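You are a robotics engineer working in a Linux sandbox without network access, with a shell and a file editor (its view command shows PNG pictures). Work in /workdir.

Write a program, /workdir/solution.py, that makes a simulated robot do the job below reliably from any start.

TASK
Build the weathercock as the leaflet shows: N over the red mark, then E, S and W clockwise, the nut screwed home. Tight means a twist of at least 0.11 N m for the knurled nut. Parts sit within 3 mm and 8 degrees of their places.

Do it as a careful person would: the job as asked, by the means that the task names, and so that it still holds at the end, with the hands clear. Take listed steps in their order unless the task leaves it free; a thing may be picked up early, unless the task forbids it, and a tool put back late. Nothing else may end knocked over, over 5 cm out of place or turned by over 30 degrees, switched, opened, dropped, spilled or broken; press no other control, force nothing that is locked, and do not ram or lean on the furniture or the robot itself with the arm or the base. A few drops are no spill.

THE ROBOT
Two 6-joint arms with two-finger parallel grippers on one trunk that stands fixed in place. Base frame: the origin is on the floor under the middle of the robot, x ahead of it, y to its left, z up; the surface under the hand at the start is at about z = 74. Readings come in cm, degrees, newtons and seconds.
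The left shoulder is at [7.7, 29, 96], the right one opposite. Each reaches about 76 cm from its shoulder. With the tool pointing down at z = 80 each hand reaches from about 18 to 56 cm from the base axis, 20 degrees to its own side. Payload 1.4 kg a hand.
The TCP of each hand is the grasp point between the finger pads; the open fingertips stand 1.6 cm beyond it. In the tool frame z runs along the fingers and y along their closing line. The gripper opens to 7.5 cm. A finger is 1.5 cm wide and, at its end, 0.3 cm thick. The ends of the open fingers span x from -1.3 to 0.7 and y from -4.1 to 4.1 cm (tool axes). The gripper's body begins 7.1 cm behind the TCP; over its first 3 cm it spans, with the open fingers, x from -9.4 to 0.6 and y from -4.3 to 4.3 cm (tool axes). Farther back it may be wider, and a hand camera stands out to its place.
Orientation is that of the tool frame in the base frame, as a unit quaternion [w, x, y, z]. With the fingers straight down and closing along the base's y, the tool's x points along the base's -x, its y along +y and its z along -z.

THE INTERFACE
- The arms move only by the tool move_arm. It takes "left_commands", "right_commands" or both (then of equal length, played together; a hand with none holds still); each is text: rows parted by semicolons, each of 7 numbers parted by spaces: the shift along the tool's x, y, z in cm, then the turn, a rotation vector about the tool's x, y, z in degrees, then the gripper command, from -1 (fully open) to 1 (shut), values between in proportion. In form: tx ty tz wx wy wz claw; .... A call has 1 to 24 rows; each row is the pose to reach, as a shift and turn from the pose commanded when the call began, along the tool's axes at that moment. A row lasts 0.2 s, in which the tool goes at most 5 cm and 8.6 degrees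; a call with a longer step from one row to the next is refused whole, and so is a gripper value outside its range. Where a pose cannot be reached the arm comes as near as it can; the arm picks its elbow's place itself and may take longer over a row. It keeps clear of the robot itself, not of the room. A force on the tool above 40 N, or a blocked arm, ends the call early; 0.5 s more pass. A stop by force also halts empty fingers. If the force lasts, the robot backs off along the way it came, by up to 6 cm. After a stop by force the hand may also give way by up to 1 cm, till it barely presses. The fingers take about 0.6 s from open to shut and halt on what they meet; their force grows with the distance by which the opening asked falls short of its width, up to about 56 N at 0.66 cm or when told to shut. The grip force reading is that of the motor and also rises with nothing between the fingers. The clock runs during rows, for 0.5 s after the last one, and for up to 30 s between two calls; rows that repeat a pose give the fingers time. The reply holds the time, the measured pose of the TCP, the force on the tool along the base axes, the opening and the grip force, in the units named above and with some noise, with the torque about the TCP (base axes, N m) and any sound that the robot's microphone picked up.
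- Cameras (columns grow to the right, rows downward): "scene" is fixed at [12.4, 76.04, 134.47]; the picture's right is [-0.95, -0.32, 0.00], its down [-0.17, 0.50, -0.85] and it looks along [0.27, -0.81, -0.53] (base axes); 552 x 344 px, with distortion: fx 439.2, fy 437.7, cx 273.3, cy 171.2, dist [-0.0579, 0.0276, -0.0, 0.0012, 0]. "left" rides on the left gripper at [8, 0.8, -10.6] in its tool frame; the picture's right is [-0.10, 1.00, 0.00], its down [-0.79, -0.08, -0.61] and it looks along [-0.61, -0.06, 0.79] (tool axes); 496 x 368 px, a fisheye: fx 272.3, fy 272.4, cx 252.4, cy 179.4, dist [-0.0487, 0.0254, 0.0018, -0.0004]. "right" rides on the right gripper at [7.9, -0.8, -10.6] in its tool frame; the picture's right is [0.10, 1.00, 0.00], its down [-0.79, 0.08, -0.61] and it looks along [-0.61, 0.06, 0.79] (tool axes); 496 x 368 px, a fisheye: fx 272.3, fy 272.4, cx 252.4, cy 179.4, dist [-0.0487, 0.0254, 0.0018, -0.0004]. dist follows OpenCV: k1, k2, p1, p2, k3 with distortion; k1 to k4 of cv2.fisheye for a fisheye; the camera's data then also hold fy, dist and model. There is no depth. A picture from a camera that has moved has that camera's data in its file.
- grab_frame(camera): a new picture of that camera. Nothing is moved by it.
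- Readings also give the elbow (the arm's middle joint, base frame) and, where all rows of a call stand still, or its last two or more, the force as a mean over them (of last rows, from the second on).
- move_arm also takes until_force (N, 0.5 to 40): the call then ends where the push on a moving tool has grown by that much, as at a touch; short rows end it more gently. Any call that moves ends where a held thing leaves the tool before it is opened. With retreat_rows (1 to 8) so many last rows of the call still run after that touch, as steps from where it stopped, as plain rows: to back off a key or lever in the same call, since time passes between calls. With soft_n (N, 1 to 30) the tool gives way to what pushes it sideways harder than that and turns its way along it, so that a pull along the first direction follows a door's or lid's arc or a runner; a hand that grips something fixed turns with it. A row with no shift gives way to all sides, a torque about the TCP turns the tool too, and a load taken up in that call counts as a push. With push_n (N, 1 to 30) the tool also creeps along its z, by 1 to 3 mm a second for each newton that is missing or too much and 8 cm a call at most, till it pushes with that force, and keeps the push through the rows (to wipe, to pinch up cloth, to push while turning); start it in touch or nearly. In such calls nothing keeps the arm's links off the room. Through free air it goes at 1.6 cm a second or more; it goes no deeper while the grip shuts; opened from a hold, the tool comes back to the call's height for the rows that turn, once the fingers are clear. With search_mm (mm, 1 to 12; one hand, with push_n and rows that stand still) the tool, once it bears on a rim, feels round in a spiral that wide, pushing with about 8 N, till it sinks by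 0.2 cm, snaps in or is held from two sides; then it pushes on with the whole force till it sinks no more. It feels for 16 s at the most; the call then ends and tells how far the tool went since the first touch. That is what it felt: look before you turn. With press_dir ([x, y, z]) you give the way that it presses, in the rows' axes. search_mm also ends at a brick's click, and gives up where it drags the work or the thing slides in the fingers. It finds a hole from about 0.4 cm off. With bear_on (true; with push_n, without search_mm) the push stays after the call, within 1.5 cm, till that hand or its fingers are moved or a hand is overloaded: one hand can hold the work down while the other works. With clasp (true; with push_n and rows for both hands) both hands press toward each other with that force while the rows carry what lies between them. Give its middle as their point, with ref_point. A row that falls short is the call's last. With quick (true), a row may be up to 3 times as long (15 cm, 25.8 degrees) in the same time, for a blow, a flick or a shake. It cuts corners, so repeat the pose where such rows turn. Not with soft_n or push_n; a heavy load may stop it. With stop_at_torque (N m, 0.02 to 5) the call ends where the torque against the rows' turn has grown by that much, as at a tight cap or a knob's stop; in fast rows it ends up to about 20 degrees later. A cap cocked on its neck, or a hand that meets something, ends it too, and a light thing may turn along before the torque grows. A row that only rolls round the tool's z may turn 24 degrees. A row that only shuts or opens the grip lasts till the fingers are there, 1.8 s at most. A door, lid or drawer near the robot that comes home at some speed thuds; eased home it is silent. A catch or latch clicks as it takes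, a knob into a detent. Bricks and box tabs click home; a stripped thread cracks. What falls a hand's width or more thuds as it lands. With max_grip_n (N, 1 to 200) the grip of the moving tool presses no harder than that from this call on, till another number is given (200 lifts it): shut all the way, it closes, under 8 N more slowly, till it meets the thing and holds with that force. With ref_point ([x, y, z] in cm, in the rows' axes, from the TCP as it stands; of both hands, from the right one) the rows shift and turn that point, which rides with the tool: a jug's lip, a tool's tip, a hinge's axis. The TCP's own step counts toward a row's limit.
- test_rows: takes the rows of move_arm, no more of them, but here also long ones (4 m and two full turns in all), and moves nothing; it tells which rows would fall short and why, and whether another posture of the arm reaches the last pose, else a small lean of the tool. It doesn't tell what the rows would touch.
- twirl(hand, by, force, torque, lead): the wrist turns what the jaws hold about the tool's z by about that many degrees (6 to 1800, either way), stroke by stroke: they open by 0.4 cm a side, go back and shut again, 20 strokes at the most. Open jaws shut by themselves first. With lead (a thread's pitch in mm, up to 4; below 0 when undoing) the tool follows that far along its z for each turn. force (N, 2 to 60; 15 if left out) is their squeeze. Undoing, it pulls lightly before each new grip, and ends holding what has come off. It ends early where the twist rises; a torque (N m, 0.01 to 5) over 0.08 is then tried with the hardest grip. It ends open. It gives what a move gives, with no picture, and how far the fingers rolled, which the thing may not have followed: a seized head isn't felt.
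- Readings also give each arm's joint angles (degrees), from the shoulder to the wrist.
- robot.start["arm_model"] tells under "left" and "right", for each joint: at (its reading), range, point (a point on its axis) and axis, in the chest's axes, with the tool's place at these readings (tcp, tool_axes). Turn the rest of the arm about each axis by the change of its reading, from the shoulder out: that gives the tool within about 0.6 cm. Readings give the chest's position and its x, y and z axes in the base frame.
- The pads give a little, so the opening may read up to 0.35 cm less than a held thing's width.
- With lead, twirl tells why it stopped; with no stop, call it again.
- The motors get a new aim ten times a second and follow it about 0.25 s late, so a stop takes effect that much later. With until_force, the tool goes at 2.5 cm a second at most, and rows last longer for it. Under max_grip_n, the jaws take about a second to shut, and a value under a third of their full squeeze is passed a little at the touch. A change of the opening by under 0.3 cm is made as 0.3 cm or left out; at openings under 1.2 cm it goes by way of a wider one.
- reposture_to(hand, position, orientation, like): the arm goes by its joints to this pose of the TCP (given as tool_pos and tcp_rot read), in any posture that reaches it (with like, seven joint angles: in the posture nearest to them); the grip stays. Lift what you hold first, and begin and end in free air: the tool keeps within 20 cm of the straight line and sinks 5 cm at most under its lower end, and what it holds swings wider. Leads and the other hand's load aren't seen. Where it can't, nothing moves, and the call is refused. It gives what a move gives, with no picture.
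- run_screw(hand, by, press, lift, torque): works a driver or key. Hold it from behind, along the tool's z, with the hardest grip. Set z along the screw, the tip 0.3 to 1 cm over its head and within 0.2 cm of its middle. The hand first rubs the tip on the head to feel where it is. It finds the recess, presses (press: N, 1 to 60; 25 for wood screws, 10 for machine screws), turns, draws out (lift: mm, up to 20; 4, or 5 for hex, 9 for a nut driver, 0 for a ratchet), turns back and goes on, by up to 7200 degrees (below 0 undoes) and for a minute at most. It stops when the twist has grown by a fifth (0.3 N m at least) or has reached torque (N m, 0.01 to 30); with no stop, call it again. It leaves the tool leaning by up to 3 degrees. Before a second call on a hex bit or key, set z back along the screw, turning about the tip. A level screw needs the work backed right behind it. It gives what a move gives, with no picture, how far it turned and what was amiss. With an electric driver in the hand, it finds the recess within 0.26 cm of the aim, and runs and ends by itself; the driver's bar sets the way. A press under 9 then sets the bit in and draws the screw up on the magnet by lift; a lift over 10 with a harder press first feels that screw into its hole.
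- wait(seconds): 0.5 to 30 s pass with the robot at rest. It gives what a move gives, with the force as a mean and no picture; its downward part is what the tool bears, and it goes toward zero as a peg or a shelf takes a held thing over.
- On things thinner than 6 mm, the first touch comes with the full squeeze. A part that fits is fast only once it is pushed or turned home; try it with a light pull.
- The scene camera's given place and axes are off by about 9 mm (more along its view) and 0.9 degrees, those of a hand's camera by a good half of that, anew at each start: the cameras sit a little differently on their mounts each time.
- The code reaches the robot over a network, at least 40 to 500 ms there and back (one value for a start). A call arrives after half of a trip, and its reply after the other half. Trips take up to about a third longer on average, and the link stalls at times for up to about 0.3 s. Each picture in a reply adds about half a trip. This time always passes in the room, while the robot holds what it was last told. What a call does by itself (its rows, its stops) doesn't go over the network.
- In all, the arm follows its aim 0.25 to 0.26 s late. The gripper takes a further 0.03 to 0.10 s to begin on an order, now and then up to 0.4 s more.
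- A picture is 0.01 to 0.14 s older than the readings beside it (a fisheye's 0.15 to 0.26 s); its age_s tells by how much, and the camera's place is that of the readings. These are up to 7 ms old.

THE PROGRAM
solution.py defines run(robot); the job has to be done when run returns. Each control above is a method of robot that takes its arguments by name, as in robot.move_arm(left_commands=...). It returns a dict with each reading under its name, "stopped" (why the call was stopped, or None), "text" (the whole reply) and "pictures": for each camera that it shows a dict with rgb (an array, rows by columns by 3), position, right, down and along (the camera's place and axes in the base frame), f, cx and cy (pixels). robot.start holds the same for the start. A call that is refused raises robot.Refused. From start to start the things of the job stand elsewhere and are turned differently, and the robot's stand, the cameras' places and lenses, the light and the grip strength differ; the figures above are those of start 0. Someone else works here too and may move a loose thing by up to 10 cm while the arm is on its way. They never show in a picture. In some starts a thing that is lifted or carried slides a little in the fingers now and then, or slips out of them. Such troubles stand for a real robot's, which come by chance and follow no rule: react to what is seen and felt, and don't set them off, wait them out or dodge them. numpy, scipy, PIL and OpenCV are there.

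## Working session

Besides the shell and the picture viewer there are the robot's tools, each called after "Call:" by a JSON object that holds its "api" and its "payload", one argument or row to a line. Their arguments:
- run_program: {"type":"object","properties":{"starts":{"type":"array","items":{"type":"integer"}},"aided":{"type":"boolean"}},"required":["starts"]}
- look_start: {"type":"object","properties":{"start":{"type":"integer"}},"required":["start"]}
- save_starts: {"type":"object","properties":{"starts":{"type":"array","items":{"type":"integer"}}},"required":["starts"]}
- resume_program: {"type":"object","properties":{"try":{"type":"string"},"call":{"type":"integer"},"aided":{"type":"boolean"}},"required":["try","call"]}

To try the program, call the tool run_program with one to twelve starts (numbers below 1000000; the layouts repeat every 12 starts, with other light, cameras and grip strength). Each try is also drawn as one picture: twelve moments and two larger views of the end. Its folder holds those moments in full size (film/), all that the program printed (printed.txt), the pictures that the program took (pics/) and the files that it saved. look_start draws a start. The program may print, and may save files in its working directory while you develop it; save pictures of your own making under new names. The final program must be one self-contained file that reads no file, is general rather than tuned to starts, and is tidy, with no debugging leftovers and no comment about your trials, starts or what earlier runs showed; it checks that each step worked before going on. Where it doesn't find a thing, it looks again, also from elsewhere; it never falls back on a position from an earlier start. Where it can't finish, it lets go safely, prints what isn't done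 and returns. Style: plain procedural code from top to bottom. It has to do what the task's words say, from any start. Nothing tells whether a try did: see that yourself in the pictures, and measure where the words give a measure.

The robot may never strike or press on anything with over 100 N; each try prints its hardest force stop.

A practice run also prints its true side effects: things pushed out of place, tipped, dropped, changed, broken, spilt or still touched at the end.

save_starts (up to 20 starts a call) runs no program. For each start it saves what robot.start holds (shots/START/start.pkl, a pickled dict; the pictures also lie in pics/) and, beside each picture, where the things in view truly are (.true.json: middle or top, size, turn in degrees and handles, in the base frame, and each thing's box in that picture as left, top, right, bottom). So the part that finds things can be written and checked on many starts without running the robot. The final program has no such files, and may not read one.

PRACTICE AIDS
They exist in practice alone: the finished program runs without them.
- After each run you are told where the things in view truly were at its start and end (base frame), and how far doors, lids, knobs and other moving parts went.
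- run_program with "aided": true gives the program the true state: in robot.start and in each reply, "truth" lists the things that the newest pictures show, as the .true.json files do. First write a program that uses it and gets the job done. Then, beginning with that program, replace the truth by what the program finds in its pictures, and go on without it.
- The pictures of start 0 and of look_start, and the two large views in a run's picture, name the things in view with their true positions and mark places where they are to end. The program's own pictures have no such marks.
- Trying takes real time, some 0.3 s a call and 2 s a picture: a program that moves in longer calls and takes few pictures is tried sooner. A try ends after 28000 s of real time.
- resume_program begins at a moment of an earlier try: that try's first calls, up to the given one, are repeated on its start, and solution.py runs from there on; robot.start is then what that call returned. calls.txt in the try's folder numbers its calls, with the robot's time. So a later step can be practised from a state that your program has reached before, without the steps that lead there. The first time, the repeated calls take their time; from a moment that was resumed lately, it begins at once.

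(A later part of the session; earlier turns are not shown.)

```bash
cd /workdir; ls; wc -l src/*.py; cat build.sh; cat src/a_geometry.py src/b_motion.py
```

```text
__pycache__
a.txt
all0.pkl
b.txt
build.sh
d_a.py
d_cal.py
dbg.py
design.py
dev_base.py
dev_cal.py
e2.py
e3.py
e4.py
e5.py
e6.py
explore_lib.py
fit3.pkl
fitk.py
fitk2.py
fitk3.py
kin.py
lag.py
layouts.py
lib.py
mk.sh
mont.py
pics
plot.py
poses0.pkl
rect.py
runs
sfm.py
sfm2.py
sheet.py
shots
solution.py
src
start0
t1.py
t10.py
t11.py
t12.py
t13.py
t14.py
t2.py
t3.py
t4.py
t5.py
t6.py
t7.py
t8.py
t9.py
t_cal.py
t_cal2.py
t_cal3.py
t_fit.py
t_sheet.py
tune.py
v
  190 src/a_geometry.py
  165 src/b_motion.py
   71 src/c_camera.py
  166 src/d_shapes.py
  201 src/f_fitting.py
  111 src/g_paths.py
  209 src/h_calibration.py
  177 src/i_finding.py
  208 src/j_planning.py
   39 src/k_looking.py
  146 src/l_handling.py
 1683 total
#!/bin/bash
# ./build.sh            -> final program (lines ending in "# DBG" dropped);  ./build.sh tail.py -> program with a dev tail
cd /workdir
if [ -z "$1" ]; then cat src/*.py | grep -v '# DBG$' > solution.py; else cat src/*.py dev_base.py "$@" > solution.py; fi
cat src/*.py > lib.py
python3 -m py_compile solution.py
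"""Builds the weathercock with two arms that calibrate themselves from their hand cameras.

Lengths are in cm and angles in degrees. A pose is a 4 x 4 matrix in the base frame.
"""
import itertools
import math

import cv2
import numpy as np
from scipy import optimize, sparse
from scipy.spatial import ConvexHull
from scipy.spatial.transform import Rotation

TABLE = 74.0
HANDS = ("left", "right")
SIDE = {"left": 1, "right": -1}
OTHER = {"left": "right", "right": "left"}


class Failed(Exception):
    """A step did not work; the text says which and why."""


# ---------------------------------------------------------------- poses

def shift(x=0.0, y=0.0, z=0.0):
    pose = np.eye(4)
    pose[:3, 3] = x, y, z
    return pose


def turn(axis, angle):
    """A turn about the axis "x", "y" or "z"."""
    i, j = {"x": (1, 2), "y": (2, 0), "z": (0, 1)}[axis]
    c, s = math.cos(math.radians(angle)), math.sin(math.radians(angle))
    pose = np.eye(4)
    pose[i, i], pose[i, j], pose[j, i], pose[j, j] = c, -s, s, c
    return pose


def twist(step):
    """The pose of a shift (three numbers) and a rotation vector (three more)."""
    pose = shift(*step[:3])
    pose[:3, :3] = cv2.Rodrigues(np.radians(np.array(step[3:], float)))[0]
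    return pose


def untwist(pose):
    return np.r_[pose[:3, 3], Rotation.from_matrix(pose[:3, :3]).as_rotvec(degrees=True)]


def inverse(pose):
    return np.linalg.inv(pose)


def carry(pose, points):
    return np.asarray(points, float) @ pose[:3, :3].T + pose[:3, 3]


def about(point, move):
    """The move, given in base axes, made about a point."""
    return shift(*point) @ move @ shift(*-np.asarray(point, float))


def length(vectors):
    return np.linalg.norm(vectors, axis=-1)


def unit(vectors):
    return vectors / (length(vectors)[..., None] + 1e-12)


def wrap(angle, period=360.0):
    return (angle + period / 2) % period - period / 2


def heading(vector):
    return math.degrees(math.atan2(vector[1], vector[0]))


def angle_between(a, b):
    return math.degrees(math.acos(np.clip(unit(np.asarray(a, float)) @ unit(np.asarray(b, float)), -1, 1)))


def gap_between(a, b):
    """How far two poses are apart: distance and angle."""
    step = untwist(inverse(a) @ b)
    return length(step[:3]), length(step[3:])


def tool_pose(point, azimuth, tilt, roll=0.0):
    """The tool at a point, its fingers leaning by tilt from straight down toward the azimuth."""
    return shift(*point) @ turn("z", azimuth) @ turn("y", 180 - tilt) @ turn("z", roll)


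# ---------------------------------------------------------------- the arms' kinematics

LOW = np.array([-148.0, -88, 2, -88, 2, -118])
HIGH = np.array([173.0, 118, 175, 88, 178, 118])
UPPER_ARM, FOREARM = 26.4, math.hypot(6, 24.5)
STRAIGHT = math.degrees(math.atan2(6, 24.5))
WRIST_TO_TOOL = shift(4.4, 0, 16.63)
LINK_MASS = np.array([1.4, 1.0, 0.45, 0.4, 0.7])
FLEX = np.array([0, 0.03, 0.07, 0.35, 0.75, 0])
SLACK = np.array([0, 0, 0, 0.12, 0, 0])
arms = {hand: {"stand": np.eye(4), "offset": np.zeros(6), "flex": FLEX.copy(), "slack": SLACK.copy(),
               "load": 0.0} for hand in HANDS}


def chain(hand, q):
    """The frames of the six joints and of the tool."""
    s = SIDE[hand]
    frames = [shift(6, 30 * s, 96) @ turn("z", -s * q[0])]
    frames.append(frames[-1] @ shift(2, 0, 0) @ turn("y", q[1]))
    frames.append(frames[-1] @ shift(0, 0, UPPER_ARM) @ turn("y", q[2]))
    frames.append(frames[-1] @ shift(-6, 0, 24.5) @ turn("y", q[3]))
    frames.append(frames[-1] @ shift(0, 0, 7.4) @ turn("x", -s * (q[4] - 90)))
    frames.append(frames[-1] @ turn("z", -s * q[5]))
    frames.append(frames[-1] @ WRIST_TO_TOOL)
    return np.array(frames)


def joint_axes(hand, frames):
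    s = SIDE[hand]
    return frames[np.arange(6), :3, [2, 1, 1, 1, 0, 2]] * np.array([-s, 1, 1, 1, -s, -s])[:, None]


def jacobian(hand, frames, point):
    """Shift of a point on the hand (rows 0 to 2) and its turn (rows 3 to 5) for a degree of each joint."""
    axes = joint_axes(hand, frames)
    return np.vstack([np.radians(np.cross(axes, point - frames[:6, :3, 3])).T, axes.T])


def joints_of(hand, poses):
    """The joint angles that give a tool pose or an array of them; beyond the reach the elbow is stretched."""
    s = SIDE[hand]
    x, y, z = np.moveaxis(poses[..., :3, :] @ np.r_[-WRIST_TO_TOOL[:3, 3], 1] - (6, 30 * s, 96), -1, 0)
    swing = np.arctan2(y, x)
    axes = np.moveaxis((poses[..., 0, :3] + 1j * poses[..., 1, :3]) * np.exp(-1j * swing)[..., None], -1, 0)
    pitch = np.arctan2(axes[2].real, poses[..., 2, 2])
    pitch = pitch + 2 * math.pi * (pitch < -0.5)
    out, up = np.hypot(x, y) - 2 - 7.4 * np.sin(pitch), z - 7.4 * np.cos(pitch)
    bend = np.arccos(np.clip((out ** 2 + up ** 2 - UPPER_ARM ** 2 - FOREARM ** 2) / (2 * UPPER_ARM * FOREARM), -1, 1))
    shoulder = np.arctan2(out, up) - np.arctan2(FOREARM * np.sin(bend), UPPER_ARM + FOREARM * np.cos(bend))
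    elbow = bend + math.radians(STRAIGHT)
    yaw = math.pi / 2 + s * np.arcsin(np.clip(axes[2].imag, -1, 1))
    roll = -s * np.arctan2(axes[0].imag, axes[1].imag)
    return np.degrees(np.stack([-s * swing, shoulder, elbow, pitch - shoulder - elbow, yaw, roll], -1))


def weight_torque(hand, q):
    """The torque of the arm's weight on each joint, in N m."""
    frames = chain(hand, q)
    at = frames[:, :3, 3]
    middles = np.array([(at[1] + at[2]) / 2, (at[2] + at[3]) / 2, (at[3] + at[4]) / 2, at[4],
                        carry(frames[5], [0.5, 0, 7]), at[6]])
    mass = np.triu(np.ones((6, 6)), -1) * np.r_[LINK_MASS, arms[hand]["load"]]
    lever = mass @ middles - mass.sum(1)[:, None] * at[:6]
    axes = joint_axes(hand, frames)
    return 0.0981 * (lever[:, 0] * axes[:, 1] - lever[:, 1] * axes[:, 0])


def sag(hand, q):
    """How far the links hang past the motors under their weight."""
    torque = weight_torque(hand, q)
    return arms[hand]["flex"] * torque + arms[hand]["slack"] * np.tanh(torque / 0.03)


def true_chain(hand, q, play=0.0):
    """The frames of the links where they truly are, at the readings q."""
    return arms[hand]["stand"] @ chain(hand, q + arms[hand]["offset"] + sag(hand, q) + play)


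def rough_readings(hand, poses):
    """The joint readings for true tool poses, leaving out the sag."""
    return joints_of(hand, inverse(arms[hand]["stand"]) @ poses) - arms[hand]["offset"]


def readings_for(hand, pose):
    """The joint readings at which the tool truly has the pose."""
    q = rough_readings(hand, pose)
    return q - sag(hand, q) - arms[hand]["stance"]["play"]


def joint_room(hand, q):
    """Degrees left to the nearest joint's end, to the stretched elbow or to the wrist's dead point."""
    stretch = q[..., 2] + min(0, arms[hand]["offset"][2]) - STRAIGHT - 4
    return np.minimum(np.minimum(q - LOW, HIGH - q).min(-1), np.minimum(stretch / 2, 80 - abs(q[..., 4] - 90)))


# ---------------------------------------------------------------- moving

FRICTION = np.array([(0.29, 0.17, 0.1, 0.31, 0.42, 0.34), (0, 0.085, 0.07, 0.24, 0.4, 0)])
LEAST_STEP = np.array([0.35, 0.5, 0.7, 0.9, 0.9, 0.9])
BACKLASH = 0.16
WIDEST = 7.5
link = {}


def take_stance(hand, play):
    """Notes how the arm stands now; pictures share that note till the arm moves again."""
    arm = arms[hand]
    arm["stance"] = {"q": arm["q"], "gap": arm["gap"], "play": play, "frames": true_chain(hand, arm["q"], play)}


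def read(reply, hand):
    """Takes an arm's readings out of a reply; the tool's position refines the rounded joint angles.

    The first joint has backlash: the arm's swing follows its motor only once that is taken up.
    """
    arm = arms[hand]
    q = np.array(reply[hand + "_joint angles"], float)[[0, 1, 3, 4, 5, 6]]
    frames = chain(hand, q)
    moves = jacobian(hand, frames, frames[6, :3, 3])[:3]
    miss = np.array(reply[hand + "_tool_pos"]) - frames[6, :3, 3]
    q += moves.T @ np.linalg.solve(moves @ moves.T + 0.01 * np.eye(3), miss)
    arm["motor"] = q.copy()
    q[0] = np.clip(arm.get("swing", q[0]), q[0] - BACKLASH, q[0] + BACKLASH)
    arm.update(q=q, swing=q[0], gap=reply[hand + "_finger_gap"], reply=reply)
    take_stance(hand, arm["stance"]["play"] if "stance" in arm else np.zeros(6))


def connect(robot):
    link["robot"] = robot
    for hand, arm in arms.items():
        read(robot.start, hand)
        arm.update(aim=arm["q"].copy(), way=np.zeros(6), bias=np.zeros(6), opening=WIDEST, adrift=False)


def tool(hand):
    """Where the tool truly is."""
    return arms[hand]["stance"]["frames"][6]


def send(hand, aims, **options):
    """Plays a list of joint aims as rows."""
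    arm = arms[hand]
    poses = [chain(hand, arm["aim"])[6]]
    steps = []
    for before, after in zip([arm["aim"]] + aims, aims):
        distance, angle = gap_between(poses[-1], chain(hand, after)[6])
        count = max(1, math.ceil(max(distance / 4.2, angle / 7.5)))
        for k in range(1, count + 1):
            steps.append(before + (after - before) * k / count)
            poses.append(chain(hand, steps[-1])[6])
    claw = 1 - 2 * arm["opening"] / WIDEST
    for first in range(0, len(steps), 24):
        rows = [np.r_[untwist(inverse(poses[first]) @ pose), claw] for pose in poses[first + 1:first + 25]]
        text = "; ".join(" ".join("%.4f" % value for value in row) for row in rows)
        reply = link["robot"].move_arm(**{hand + "_commands": text}, **options)
        read(reply, hand)
        arm["aim"] = steps[first + len(rows) - 1]
        if reply["stopped"] or any("out of reach" in key for key in reply):
            arm.update(aim=arm["motor"].copy(), way=np.zeros(6), bias=np.zeros(6), adrift=True)
            raise Failed("the %s arm did not get there (%s)" % (hand, reply["stopped"] or "out of reach"))


def friction(hand, q):
    """How far a joint's aim has to lead before it moves; that grows with the weight on it."""
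    return FRICTION[0] + FRICTION[1] * abs(weight_torque(hand, q))


def follow(hand, path, **options):
    """Runs through joint readings, each joint's aim leading by its friction in the way that it goes."""
    arm = arms[hand]
    here, way, aims = arm["q"].copy(), arm["way"].copy(), []
    for q in path:
        moving = abs(q - here) > 0.025
        way = np.where(moving, np.sign(q - here), way)
        if not aims and (way != arm["way"]).any():
            aims.append(here + arm["bias"] + 0.8 * friction(hand, here) * way)
        if moving[0] and way[0] * (here[0] - arm["swing"]) < 0:
            arm["swing"] = here[0]
        here = np.where(moving, q, here)
        aims.append(q + arm["bias"] + friction(hand, q) * way)
    aims = [np.clip(aim, LOW + 0.3, HIGH - 0.3) for aim in aims]
    for aim in aims:
        aim[2] = max(aim[2], STRAIGHT + 3)
    arm["way"] = way
    send(hand, aims + aims[-1:], **options)


def learn_bias(hand, share=1.0):
    """In free air, what the joints lag beyond their friction is a bias of the motors."""
    arm = arms[hand]
    arm["bias"] += share * (arm["aim"] - arm["q"] - friction(hand, arm["q"]) * arm["way"] - arm["bias"])


def eased(count):
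    """Shares of a move that starts and ends gently."""
    return (1 - np.cos(math.pi * np.arange(1, count + 1) / count)) / 2


def between(start, end, share):
    return start @ twist(untwist(inverse(start) @ end) * share)


def glide(hand, pose, speed=6.0, **options):
    """Moves the tool to a pose in a straight line, at about so many cm a second."""
    distance, angle = gap_between(tool(hand), pose)
    count = 1 + math.ceil(5 * max(distance, angle / 4) / speed)
    follow(hand, [readings_for(hand, between(tool(hand), pose, share)) for share in eased(count)], **options)


def grip(hand, opening, force=200):
    """Opens or shuts the fingers, pressing with so many newtons at most; gives their gap."""
    arm = arms[hand]
    arm["opening"] = opening
    send(hand, [arm["aim"]] * 3, max_grip_n=force)
    return arm["gap"]


def joint_steps(hand, frames, point, wish, slack, least=0, way=None):
    """Steps of the joints, none shorter than least, that shift and turn a point of the hand about as wished.

    With way, joints that would have to turn back are avoided.
    """
    scale = np.repeat(slack, 3)
    moves = jacobian(hand, frames, point) / scale[:, None]
    risk = np.zeros(6) if way is None else (0.14 * length(moves.T)) ** 2
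    trials = [(signs, *optimize.nnls(moves * signs, wish / scale - moves @ (signs * least)))
              for signs in np.array(list(itertools.product((-1, 1), repeat=6)))]
    signs, more, _ = min(trials, key=lambda trial: trial[2] ** 2 + risk @ (trial[0] != way))
    return signs, least + more


def settle(hand, pose, within):
    """Creeps up on a pose in free air, by small steps of the motors' aims."""
    arm = arms[hand]
    for _ in range(6):
        miss = np.r_[pose[:3, 3] - tool(hand)[:3, 3], untwist(pose @ inverse(tool(hand)))[3:]]
        if length(miss[:3]) < within and length(miss[3:]) < 1.5:
            break
        way, steps = joint_steps(hand, arm["stance"]["frames"], tool(hand)[:3, 3], miss, (0.02, 0.4), way=arm["way"])
        aim = arm["aim"] + way * (steps + 0.8 * friction(hand, arm["q"]) * abs(way - arm["way"]))
        arm["way"] = way
        send(hand, [np.clip(aim, LOW + 0.3, HIGH - 0.3)] * 2)


def descend(hand, pose, point, heights):
    """Brings a point of the tool straight down to where the pose has it, halting at the heights over that.

    The tool turns a little meanwhile so that every joint keeps moving one way, which makes its lag steady.
    """
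    arm = arms[hand]
    way, steps = joint_steps(hand, true_chain(hand, readings_for(hand, pose)), carry(pose, point),
                             -np.eye(6)[2], (0.05, 1.0), LEAST_STEP)
    for height in heights:
        change = readings_for(hand, pose) - height * way * steps - arm["q"]
        change *= (change * way > 0) | (height > 1.5)
        follow(hand, [arm["q"] + change * share for share in np.linspace(0, 1, 4 + int(abs(change).max()))[1:]])
        if height > 0.4:
            learn_bias(hand, 0.5)
```

```bash
cd /workdir; cat src/c_camera.py src/d_shapes.py src/f_fitting.py
```

```text
# ---------------------------------------------------------------- the hand cameras

def learn_cameras(start):
    """Takes each hand camera's lens and its stated place on the gripper from the first pictures."""
    for hand, arm in arms.items():
        picture = start["pictures"][hand]
        camera, given = shift(*picture["position"]), shift(*start[hand + "_tool_pos"])
        camera[:3, :3] = Rotation.from_matrix(np.c_[picture["right"], picture["down"], picture["along"]]).as_matrix()
        given[:3, :3] = Rotation.from_quat(np.roll(start[hand + "_tcp_rot"], -1)).as_matrix()
        arm["mount"] = inverse(given) @ camera
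        arm["lens"] = {"focus": np.array([picture["f"], picture["fy"]]), "size": picture["rgb"].shape[1::-1],
                       "middle": np.array([picture["cx"], picture["cy"]]), "bend": np.array(picture["dist"])}


def bent(lens, angle):
    k, square = lens["bend"].tolist(), angle * angle
    return 1 + square * (k[0] + square * (k[1] + square * (k[2] + square * k[3])))


def to_pixels(lens, points):
    """Where points, given in the camera's frame, show in its picture."""
    out = np.hypot(points[..., 0], points[..., 1]) + 1e-9
    angle = np.arctan2(out, points[..., 2])
    return lens["middle"] + lens["focus"] * points[..., :2] * (angle * bent(lens, angle) / out)[..., None]


def to_rays(lens, pixels):
    flat = (np.asarray(pixels, float) - lens["middle"]) / lens["focus"]
    out = length(flat) + 1e-9
    angle = out
    for _ in range(6):
        angle = out / bent(lens, angle)
    return np.concatenate([flat * (np.sin(angle) / out)[..., None], np.cos(angle)[..., None]], -1)


def project(view, points):
    return to_pixels(view["lens"], carry(inverse(view["camera"]), points))


def cast(view, pixels, height=TABLE):
    """Where the rays through pixels meet a level plane."""
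    rays = to_rays(view["lens"], pixels) @ view["camera"][:3, :3].T
    eye = view["camera"][:3, 3]
    return eye + rays * ((height - eye[2]) / np.minimum(rays[..., 2], -1e-3))[..., None]


def sample(image, pixels):
    """The image's values at an array of pixels, which has two leading axes."""
    return cv2.remap(image, np.ascontiguousarray(pixels, np.float32), None, cv2.INTER_LINEAR)


def place_view(view):
    """Works out the arms' links and the view's camera from the readings, with the play that the joints had."""
    for hand, stance in view["stances"].items():
        stance["frames"] = true_chain(hand, stance["q"], stance["play"])
    view["camera"] = view["stances"][view["hand"]]["frames"][6] @ arms[view["hand"]]["mount"]


def stances_now():
    return {hand: arm["stance"] for hand, arm in arms.items()}


def look(hand):
    """A new view from the hand's camera."""
    rgb = link["robot"].grab_frame(camera=hand)["pictures"][hand]["rgb"]
    view = {"hand": hand, "rgb": rgb, "image": rgb.astype(np.float32), "lens": arms[hand]["lens"],
            "stances": stances_now()}
    place_view(view)
    return view


# ---------------------------------------------------------------- shapes, each a set of convex pieces

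def block(xs, ys, zs):
    return np.array(list(itertools.product(xs, ys, zs)), float)


def lathe(*profile, sides=24):
    """Corners of a body turned about z; the profile is pairs of radius and height."""
    angles = (np.arange(sides) + 0.5) * 2 * math.pi / sides
    return np.array([(r * math.cos(a), r * math.sin(a), z) for r, z in profile for a in angles])


def square(*profile):
    """Corners of a body with a square section; the profile is pairs of width and height."""
    return lathe(*[(width / math.sqrt(2), z) for width, z in profile], sides=4)


def plate(thickness, *outline):
    """Corners of an upright plate with an outline in x and z."""
    return np.array([(x, y, z) for x, z in outline for y in (-thickness / 2, thickness / 2)])


def ball(radius, height):
    most = math.asin(height / 2 / radius)
    return lathe(*[(radius * math.cos(a), height / 2 + radius * math.sin(a)) for a in np.linspace(-most, most, 9)],
                 sides=20)


def strokes(width, *lines):
    """The plates of a letter at the end of a compass arm."""
    plates = []
    for line in lines:
        for a, b in zip(np.array(line[:-1], float), np.array(line[1:], float)):
            along = unit(b - a) * width / 2
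            across, a, b = along[::-1] * (1, -1), a + LETTER_MIDDLE - 0.6 * along, b + LETTER_MIDDLE + 0.6 * along
            plates.append(plate(ROD_WIDTH, a + across, a - across, b + across, b - across))
    return plates


def convex(corners):
    """The planes of a convex hull, and its edges with the normals of the faces that meet there."""
    hull = ConvexHull(corners)
    faces, edges = hull.equations, []
    for face, (triangle, neighbours) in enumerate(zip(hull.simplices, hull.neighbors)):
        for k, other in enumerate(neighbours):
            if other > face and faces[face, :3] @ faces[other, :3] < 0.9999:
                edges.append(np.r_[corners[np.delete(triangle, k)], faces[[face, other], :3]])
    return faces[np.unique(faces.round(4), axis=0, return_index=True)[1]], np.array(edges)


def make_shape(**pieces):
    """A shape from lists of convex pieces, one list for each material."""
    corners = [piece for group in pieces.values() for piece in group]
    planes, edges = zip(*map(convex, corners))
    every = np.vstack(corners)
    middle = (every.min(0) + every.max(0)) / 2
    return {"pieces": corners, "corners": every, "middle": middle, "radius": length(every - middle).max(),
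            "material": np.array([material for material, group in pieces.items() for _ in group]),
            "planes": np.vstack(planes), "first": np.cumsum([0] + [len(group) for group in planes[:-1]]),
            "edges": np.vstack(edges), "edge piece": np.repeat(np.arange(len(edges)), [len(group) for group in edges])}


def bore(width, *heights, sides=16):
    """The dark mouths of a hole along z."""
    radius = width / 2 * (math.sqrt(2) if sides == 4 else 1)
    return [lathe((radius, z - 0.02), (radius, z + 0.02), sides=sides) for z in heights]


def outside(shape, points):
    """About how far points, in the shape's frame, lie outside it."""
    beyond = shape["planes"][:, :3] @ points.T + shape["planes"][:, 3:]
    return np.maximum.reduceat(beyond, shape["first"]).min(0)


def skin(shape):
    """Points spread over the shape's surface."""
    if "skin" not in shape:
        step, points = np.clip(shape["radius"] / 20, 0.3, 1.0), []
        for piece in shape["pieces"]:
            for a, b, c in piece[ConvexHull(piece).simplices]:
                count = math.ceil(1.5 * max(length(a - b), length(b - c), length(c - a)) / step)
                u, v = np.array(np.triu_indices(count + 1))[:, :, None] / count
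                points.append(a * u + b * (v - u) + c * (1 - v))
        points = np.vstack(points)
        shape["skin"] = points[np.unique((points / step).round(), axis=0, return_index=True)[1]]
    return shape["skin"]


ROD_WIDTH, LETTER_MIDDLE, SOCKET_OUT = 0.5, np.array([6.6, 0.8]), 3.1
LETTERS = {"N": [[(-1.1, -1.5), (-1.1, 1.5), (1.1, -1.5), (1.1, 1.5)]],
           "E": [[(1.1, 1.5), (-1.1, 1.5), (-1.1, -1.5), (1.1, -1.5)], [(-1.1, 0), (0.6, 0)]],
           "S": [[(1.1, 1.05), (0.5, 1.5), (-0.5, 1.5), (-1.1, 1.05), (-1.1, 0.45), (-0.5, 0), (0.5, 0), (1.1, -0.45),
                  (1.1, -1.05), (0.5, -1.5), (-0.5, -1.5), (-1.1, -1.05)]],
           "W": [[(-1.3, 1.5), (-0.6, -1.5), (0, 0.6), (0.6, -1.5), (1.3, 1.5)]]}
SHAPES = {
    "foot": make_shape(
        black=[lathe((7.5, 0), (7.5, 1.0), sides=40), lathe((2.35, 1.0), (1.5, 2.4))],
        steel=[square((1.1, 2.4), (1.1, 9.4), (0.7, 10.0)), lathe((0.35, 9.9), (0.35, 17.3), sides=12),
               lathe((0.3, 17.3), (0.3, 19.2), (0.04, 19.6), sides=12)],
        red=[np.array([(x, y, z) for x, y in ((-7.3, 0), (-5.8, 1.2), (-5.8, -1.2)) for z in (0.7, 1.03)])]),
    "large ball": make_shape(copper=[ball(2.6, 4.6)], hole=bore(1.7, 0, 4.6)),
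    "hub": make_shape(
        gold=[lathe((4.3, 0), (4.3, 1.6), sides=32), lathe((1.3, 1.6), (1.3, 3.0))],
        hole=bore(1.16, 0, 3.0, sides=4) + [carry(turn("z", a) @ shift(SOCKET_OUT), bore(1.06, 1.6, sides=4)[0])
                                           for a in (0, 90, 180, 270)]),
    "small ball": make_shape(copper=[ball(1.8, 3.2)], hole=bore(0.8, 0, 3.2)),
    "ring": make_shape(white=[lathe((1.2, 0), (1.2, 0.8))], hole=bore(0.8, 0, 0.8)),
    "arrow": make_shape(
        black=[lathe((1.2, 0), (1.2, 2.4))] + [block((s * 1.15, s * 7.3), (-0.3, 0.3), (0.9, 1.5)) for s in (-1, 1)],
        gold=[plate(0.5, (6.6, 0), (6.6, 2.4), (10.2, 1.2))]
        + [plate(0.5, (-5.2, 1.2), (-6.0, z), (-10.2, z), (-9.4, 1.2)) for z in (0, 2.4)],
        hole=bore(0.8, 0, 2.4)),
    "nut": make_shape(gold=[lathe((1.4, 0), (1.4, 1.2))], hole=bore(0.7, 0, 1.2)),
    "cockerel": make_shape(
        copper=[lathe((1.6, 0), (1.6, 2.0), (0.6, 2.6)), plate(0.8, (-0.5, 2.4), (0.5, 2.4), (1.0, 3.7), (-1.0, 3.7)),
                plate(0.8, (-1.0, 3.65), (1.0, 3.6), (2.0, 4.05), (2.75, 4.7), (3.0, 5.5), (3.1, 6.8), (0.4, 6.85),
                      (-1.2, 6.6), (-3.0, 4.9)),
                plate(0.8, (1.3, 6.8), (3.1, 6.8), (3.7, 7.6), (3.7, 8.8), (2.9, 9.4), (2.1, 8.5)),
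                plate(0.8, (2.1, 8.5), (3.4, 9.0), (3.2, 10.0), (2.4, 10.25), (1.8, 9.7)),
                plate(0.8, (-1.0, 6.6), (-1.55, 7.9), (-2.4, 8.8), (-3.4, 9.0), (-4.4, 8.5), (-5.2, 7.4), (-5.65, 5.8),
                      (-3.5, 4.2), (-2.9, 4.9))],
        hole=bore(0.7, 0)),
    "rack": make_shape(wood=[block((-10, 10), (-3.3, 0.7), (0, 2.4)), block((-10, 10), (2.3, 3.3), (0, 2.9)),
                             block((-10, 10), (0.7, 2.3), (0, 0.6))]),
    "leaflet": make_shape(white=[plate(43, (0, 0.3), (18, 26.6), (18.3, 26.4), (0.4, 0))],
                          stand=[plate(30, (3, 0), (12, 13), (19, 0))]),
    "unknown": make_shape(white=[block((17, 100), (-70, 70), (0, 11)), block((44, 100), (-25, 35), (0, 19.7)),
                                 plate(70, (69, 0), (88, 27), (100, 0))]),
}
for letter, lines in LETTERS.items():
    SHAPES[letter] = make_shape(
        black=[square((1.6, 0), (1.6, 1.6)), square((0.8, -1.6), (1.0, -1.4), (1.0, 0)),
               block((0.8, 5.5), (-ROD_WIDTH / 2, ROD_WIDTH / 2), (0.55, 1.05))],
        gold=strokes(0.55, *lines))

FINGER = [block((-0.45, 0.62), (0, 0.22), [1.58]), block((-1.8, 0.6), (0, 0.45), [0]),
          block((-4.7, 0.55), (0.1, 1.5), [-3]),
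          np.vstack([block([-9.3], (0.2, 2.3), [-5.2]), block((-9.3, 0.5), (0.2, 2.4), (-5.5, -6.9))])]
PALM = [block((-9.7, 0.9), (-4.6, 4.6), (-8.9, -5.9)), block((-9.7, -7), (-3.5, 3.5), (-11.3, -8.6)),
        lathe((3.4, -8.6), (3.4, -20), sides=8) - (4.4, 0, 0), block((-1.5, 8), (-1.2, 1.2), (-13.2, -11.6)),
        carry(shift(8.8, 0, -12.3) @ turn("y", -37.5), block((-1.5, 1.5), (-2.4, 2.4), (-1.5, 1.15)))]
PALM_SHAPE = make_shape(black=PALM)
LINKS = {1: make_shape(black=[lathe((4.2, -3), (4.2, 30), sides=8)]),
         2: make_shape(black=[block((-9.5, 3.5), (-3.5, 3.5), (-3.5, 6)), block((-9.5, -2.5), (-3.5, 3.5), (6, 27.5))]),
         3: make_shape(black=[block((-9, 3.5), (-3.5, 3.5), (-2, 10.9))])}
TRUNK = make_shape(black=[block((-10, 17), (-46.5, 46.5), (81, 87.5)), lathe((5, 87), (5, 150), sides=8) - (5, 0, 0),
                          block((-12, 10), (-9, 9), (132, 155))])
grippers = {}


def finger_pieces(gap):
    return [(np.vstack(FINGER[k:k + 2]) + (0, gap / 2, 0)) * (1, s, 1) for k in range(3) for s in (-1, 1)]


def fingers_shape(gap):
    return make_shape(black=finger_pieces(gap)[:4])


def gripper(gap):
    """The gripper's shape in the tool's frame."""
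    gap = round(max(0.0, gap) * 20) / 20
    if gap not in grippers:
        grippers[gap] = make_shape(black=PALM + finger_pieces(gap))
    return grippers[gap]


# ---------------------------------------------------------------- fitting shapes to pictures

JOINT_PLAY = np.array([0.1, 0.05, 0.05, 0.07, 0.07, 0.12])
things = {}


def thing_pose(thing, stances):
    """A thing's pose in the base frame. It is kept in the frame of the tool that holds it or the thing that it is on."""
    if thing["on"]:
        return thing_pose(things[thing["on"]], stances) @ thing["pose"]
    return stances[thing["hand"]]["frames"][6] @ thing["pose"] if thing["hand"] else thing["pose"]


def place_of(thing):
    return thing_pose(thing, stances_now())


def bearers(thing):
    """The thing and those that it is built onto."""
    return [thing] + (bearers(things[thing["on"]]) if thing["on"] else [])


def robot_pieces(stances):
    pieces = []
    for stance in stances.values():
        pieces.append((gripper(stance["gap"]), stance["frames"][6]))
        pieces += [(shape, stance["frames"][k]) for k, shape in LINKS.items()]
    return pieces


def first_hits(scene, eye, points):
    """For the rays from the eye through points: where they first meet a shape (1 at the point), and its material."""
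    nearest, material = np.full(len(points), np.inf), np.full(len(points), "", "U6")
    ways = unit(points - eye)
    for shape, pose in scene:
        middle = carry(pose, shape["middle"]) - eye
        near = np.flatnonzero(length(middle - np.maximum(ways @ middle, 0)[:, None] * ways) < shape["radius"])
        if len(near):
            normals = shape["planes"][:, :3] @ pose[:3, :3].T
            closing = normals @ (points[near] - eye).T + 1e-9
            meet = -(normals @ (eye - pose[:3, 3]) + shape["planes"][:, 3])[:, None] / closing
            enter = np.maximum.reduceat(np.where(closing < 0, meet, -np.inf), shape["first"])
            leave = np.minimum.reduceat(np.where(closing > 0, meet, np.inf), shape["first"])
            enter[(enter > leave) | (enter < 0.02)] = np.inf
            closer = enter.min(0) < nearest[near]
            nearest[near[closer]] = enter.min(0)[closer]
            material[near[closer]] = shape["material"][enter.argmin(0)[closer]]
    return nearest, material


def in_picture(view, pixels, border=8):
    lens = view["lens"]
    inside = (pixels > border) & (pixels < np.subtract(lens["size"], border + 1))
    return inside.all(-1) & (length(pixels - lens["middle"]) < 1.0 * lens["focus"][0])


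def outline(shape, pose, view, scene):
    """Points on the shape's visible outlines (in its frame), the outward ways in the picture, and the materials."""
    eye, edges = carry(inverse(pose), view["camera"][:3, 3]), shape["edges"]
    facing = np.einsum("nkd,nd->nk", edges[:, 2:], eye - edges[:, 0]) > 0
    chosen = np.flatnonzero(facing[:, 0] != facing[:, 1])
    spans = length(np.cross(unit(edges[chosen, 0] - eye), unit(edges[chosen, 1] - eye))) * view["lens"]["focus"][0]
    ends = np.cumsum(spans)
    at = np.arange(1.0, ends[-1], max(2.0, ends[-1] / 400))
    k = np.searchsorted(ends, at)
    a, b, left, right = edges[chosen[k]].transpose(1, 0, 2)
    points = b + (a - b) * ((ends[k] - at) / spans[k])[:, None]
    depth, material = length(points - eye), shape["material"][shape["edge piece"][chosen[k]]]
    out = unit(np.cross(a - eye, b - eye))
    out *= (np.sign((out * (left + right)).sum(1)) * depth / view["lens"]["focus"][0])[:, None]
    pixels, ahead, aside = project(view, carry(pose, [points, points + 0.02 * unit(b - a), points + out]))
    ways = unit(ahead - pixels)[:, ::-1] * (1, -1)
    ways *= np.sign((ways * (aside - pixels)).sum(1))[:, None]
    reach, met = first_hits(scene, view["camera"][:3, 3], carry(pose, np.vstack([points - 0.5 * out, points + 1.5 * out])))
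    (inner, outer), (inner_met, outer_met) = reach.reshape(2, -1), met.reshape(2, -1)
    good = in_picture(view, pixels) & (inner_met == material) & (abs(inner - 1) * depth < 1.0)
    good &= (outer_met != material) & ((1 - outer) * depth < 0.6)
    return points[good], ways[good], material[good]


CONTRAST = {"black": (-0.8, -1.6, -0.8), "hole": (-1.6, -0.8, 0), "gold": (0.8, 1.6, -2.4), "copper": (3.2, -1.8, -1.4),
            "red": (3, -2, -1), "white": (2.4, 1.2, 0), "wood": (3, 0, -3), "steel": (0, 0, 0), "stand": (0, 0, 0)}


def find_edges(view, pixels, ways, material, search):
    """The three likeliest edges across each point of an outline: how far out they lie, and how well they suit."""
    offsets = np.arange(-search - 2, search + 2.1, 0.5)
    lines = pixels[:, None] + offsets[:, None] * ways[:, None]
    along = 0.7 * ways[:, None, ::-1] * (1, -1)
    colour = sum(sample(view["image"], lines + side * along) for side in (-1, 0, 1)) / 3
    slope = length(colour[:, 2:] - colour[:, :-2])
    before, here, after = slope[:, 2:-4], slope[:, 3:-3], slope[:, 4:-2]
    tint = np.log(colour + 12)
    step = tint[:, 1:-7] - tint[:, 7:-1]
    suits = np.einsum("nkc,nc->nk", step, np.array([CONTRAST[name] for name in material]))
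    suits = np.where((material == "steel")[:, None], 2 * length(step), suits)
    suits = np.clip(suits, 0, 1) * here / (here + 0.25 * here.max(1, keepdims=True) + 3) * 1.3
    suits *= (here > before) & (here >= after)
    places = offsets[4:-4] + 0.25 * (before - after) / np.minimum(before + after - 2 * here, -1e-6)
    best = np.argsort(-suits, 1)[:, :3]
    suits = np.take_along_axis(suits, best, 1)
    return np.take_along_axis(places, best, 1) * (suits > 0), suits


def scene_of(view, others):
    """All shapes, with their poses, that may hide something in a view."""
    return robot_pieces(view["stances"]) + [(thing["shape"], thing_pose(thing, view["stances"])) for thing in others]


def trace(view, thing, scene, search):
    """The thing's outline in a view with the edges found near it, or None if none of it shows."""
    pose = thing_pose(thing, view["stances"])
    if carry(inverse(view["camera"]) @ pose, thing["shape"]["middle"])[2] < 0:
        return None
    points, ways, material = outline(thing["shape"], pose, view, scene)
    if len(points) < 4:
        return None
    pixels = project(view, carry(pose, points))
    places, suits = find_edges(view, pixels, ways, material, search)
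    return {"view": view, "thing": thing, "points": points, "ways": ways, "material": material,
            "edges": places + (pixels * ways).sum(1)[:, None], "suits": suits}


def trace_misses(found):
    """How far the found edges lie from the outline, and how the outline moves with a shift of its points."""
    view, ways = found["view"], found["ways"]
    points = carry(thing_pose(found["thing"], view["stances"]), found["points"])
    across = (project(view, points + np.vstack([np.zeros(3), 0.001 * np.eye(3)])[:, None]) * ways).sum(2)
    return found["edges"] - across[0][:, None], points, (across[1:] - across[0]).T / 0.001


def support(traces):
    """The share of outline points that lie on a suiting edge."""
    if not traces:
        return 0.0
    return np.concatenate([(np.exp(-0.5 * (trace_misses(found)[0] / 0.9) ** 2) * np.minimum(1, 2 * found["suits"])).max(1)
                           for found in traces]).mean()


def fit(fitted, views, others=(), searches=(8, 4, 3), play=True):
    """Moves things, within their spreads, till their outlines lie on the edges in the views.

    A thing's spread holds the shifts and turns that it may make, as columns, in its own frame about its "pivot".
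    What is built onto it goes along. With play, the arms' joints may give a little in each view too.
    Each thing is told its "support" and how many outline points "showed".
    """
    stances = list({id(stance): stance for view in views for stance in view["stances"].values()}.values()) * play
    column = {id(item): 6 * k for k, item in enumerate(fitted + stances)}
    state = np.concatenate([np.zeros(6 * len(fitted))] + [stance["play"] / JOINT_PLAY for stance in stances])
    starts = [thing["pose"] @ shift(*thing["pivot"]) for thing in fitted]
    every = fitted + [thing for thing in others if id(thing) not in column]
    movers = {id(thing): [bearer for bearer in bearers(thing) if id(bearer) in column] for thing in every}
    for search in searches:
        scenes = [scene_of(view, every) for view in views]
        traces = [found for view, scene in zip(views, scenes) for thing in every
                  if movers[id(thing)] and (found := trace(view, thing, scene, search))]
        for scale in np.geomspace(max(0.8, search / 2), 0.8 if search == searches[-1] else max(0.8, search / 5), 5):
            normal, pull = np.eye(len(state)), -state
            for found in traces:
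                view, thing = found["view"], found["thing"]
                misses, points, slopes = trace_misses(found)
                shares = found["suits"] * np.exp(-0.5 * (misses / scale) ** 2)
                weight = shares.sum(1) / (shares.sum(1) + 0.15)
                miss = (shares * misses).sum(1) / (shares.sum(1) + 1e-9)
                moves = np.zeros((len(points), len(state)))
                for mover in movers[id(thing)]:
                    pose = thing_pose(mover, view["stances"])
                    turns = np.radians(np.cross(points - carry(pose, mover["pivot"]), slopes))
                    moves[:, column[id(mover)]:][:, :6] = np.c_[slopes @ pose[:3, :3], turns @ pose[:3, :3]] @ mover["spread"]
                for hand, sign in ((view["hand"], -1), (thing["hand"], 1)):
                    if hand and play:
                        stance = view["stances"][hand]
                        joints = np.c_[slopes, np.radians(np.cross(points, slopes))] @ jacobian(hand, stance["frames"], 0)
                        moves[:, column[id(stance)]:][:, :6] += sign * joints * JOINT_PLAY
                weight /= (1.2 * scale) ** 2 * (1 + len(points) / 150)
                normal += moves.T * weight @ moves
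                pull = pull + moves.T @ (weight * miss)
            state = state + np.linalg.solve(normal, pull)
            for thing, start, values in zip(fitted, starts, state.reshape(-1, 6)):
                thing["pose"] = start @ twist(thing["spread"] @ values) @ shift(*-thing["pivot"])
            for stance, values in zip(stances, state.reshape(-1, 6)[len(fitted):]):
                stance["play"] = values * JOINT_PLAY
            for view in views * play:
                place_view(view)
    for thing in fitted:
        own = [found for found in traces if any(mover is thing for mover in movers[id(found["thing"])])]
        thing.update(support=support(own), showed=sum(len(found["points"]) for found in own))
    return traces


def new_thing(name, pose, hand=None):
    return {"name": name, "shape": SHAPES[name], "pose": pose, "hand": hand, "on": None,
            "pivot": SHAPES[name]["middle"], "spread": np.zeros((6, 6))}


def loosen(thing, shifts, turns):
    """Sets how far a fit may shift and turn the thing, along the axes of the frame that it is kept in."""
    thing["spread"] = np.kron(np.eye(2), thing["pose"][:3, :3].T) * np.r_[np.ones(3) * shifts, np.ones(3) * turns]
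    return thing
```

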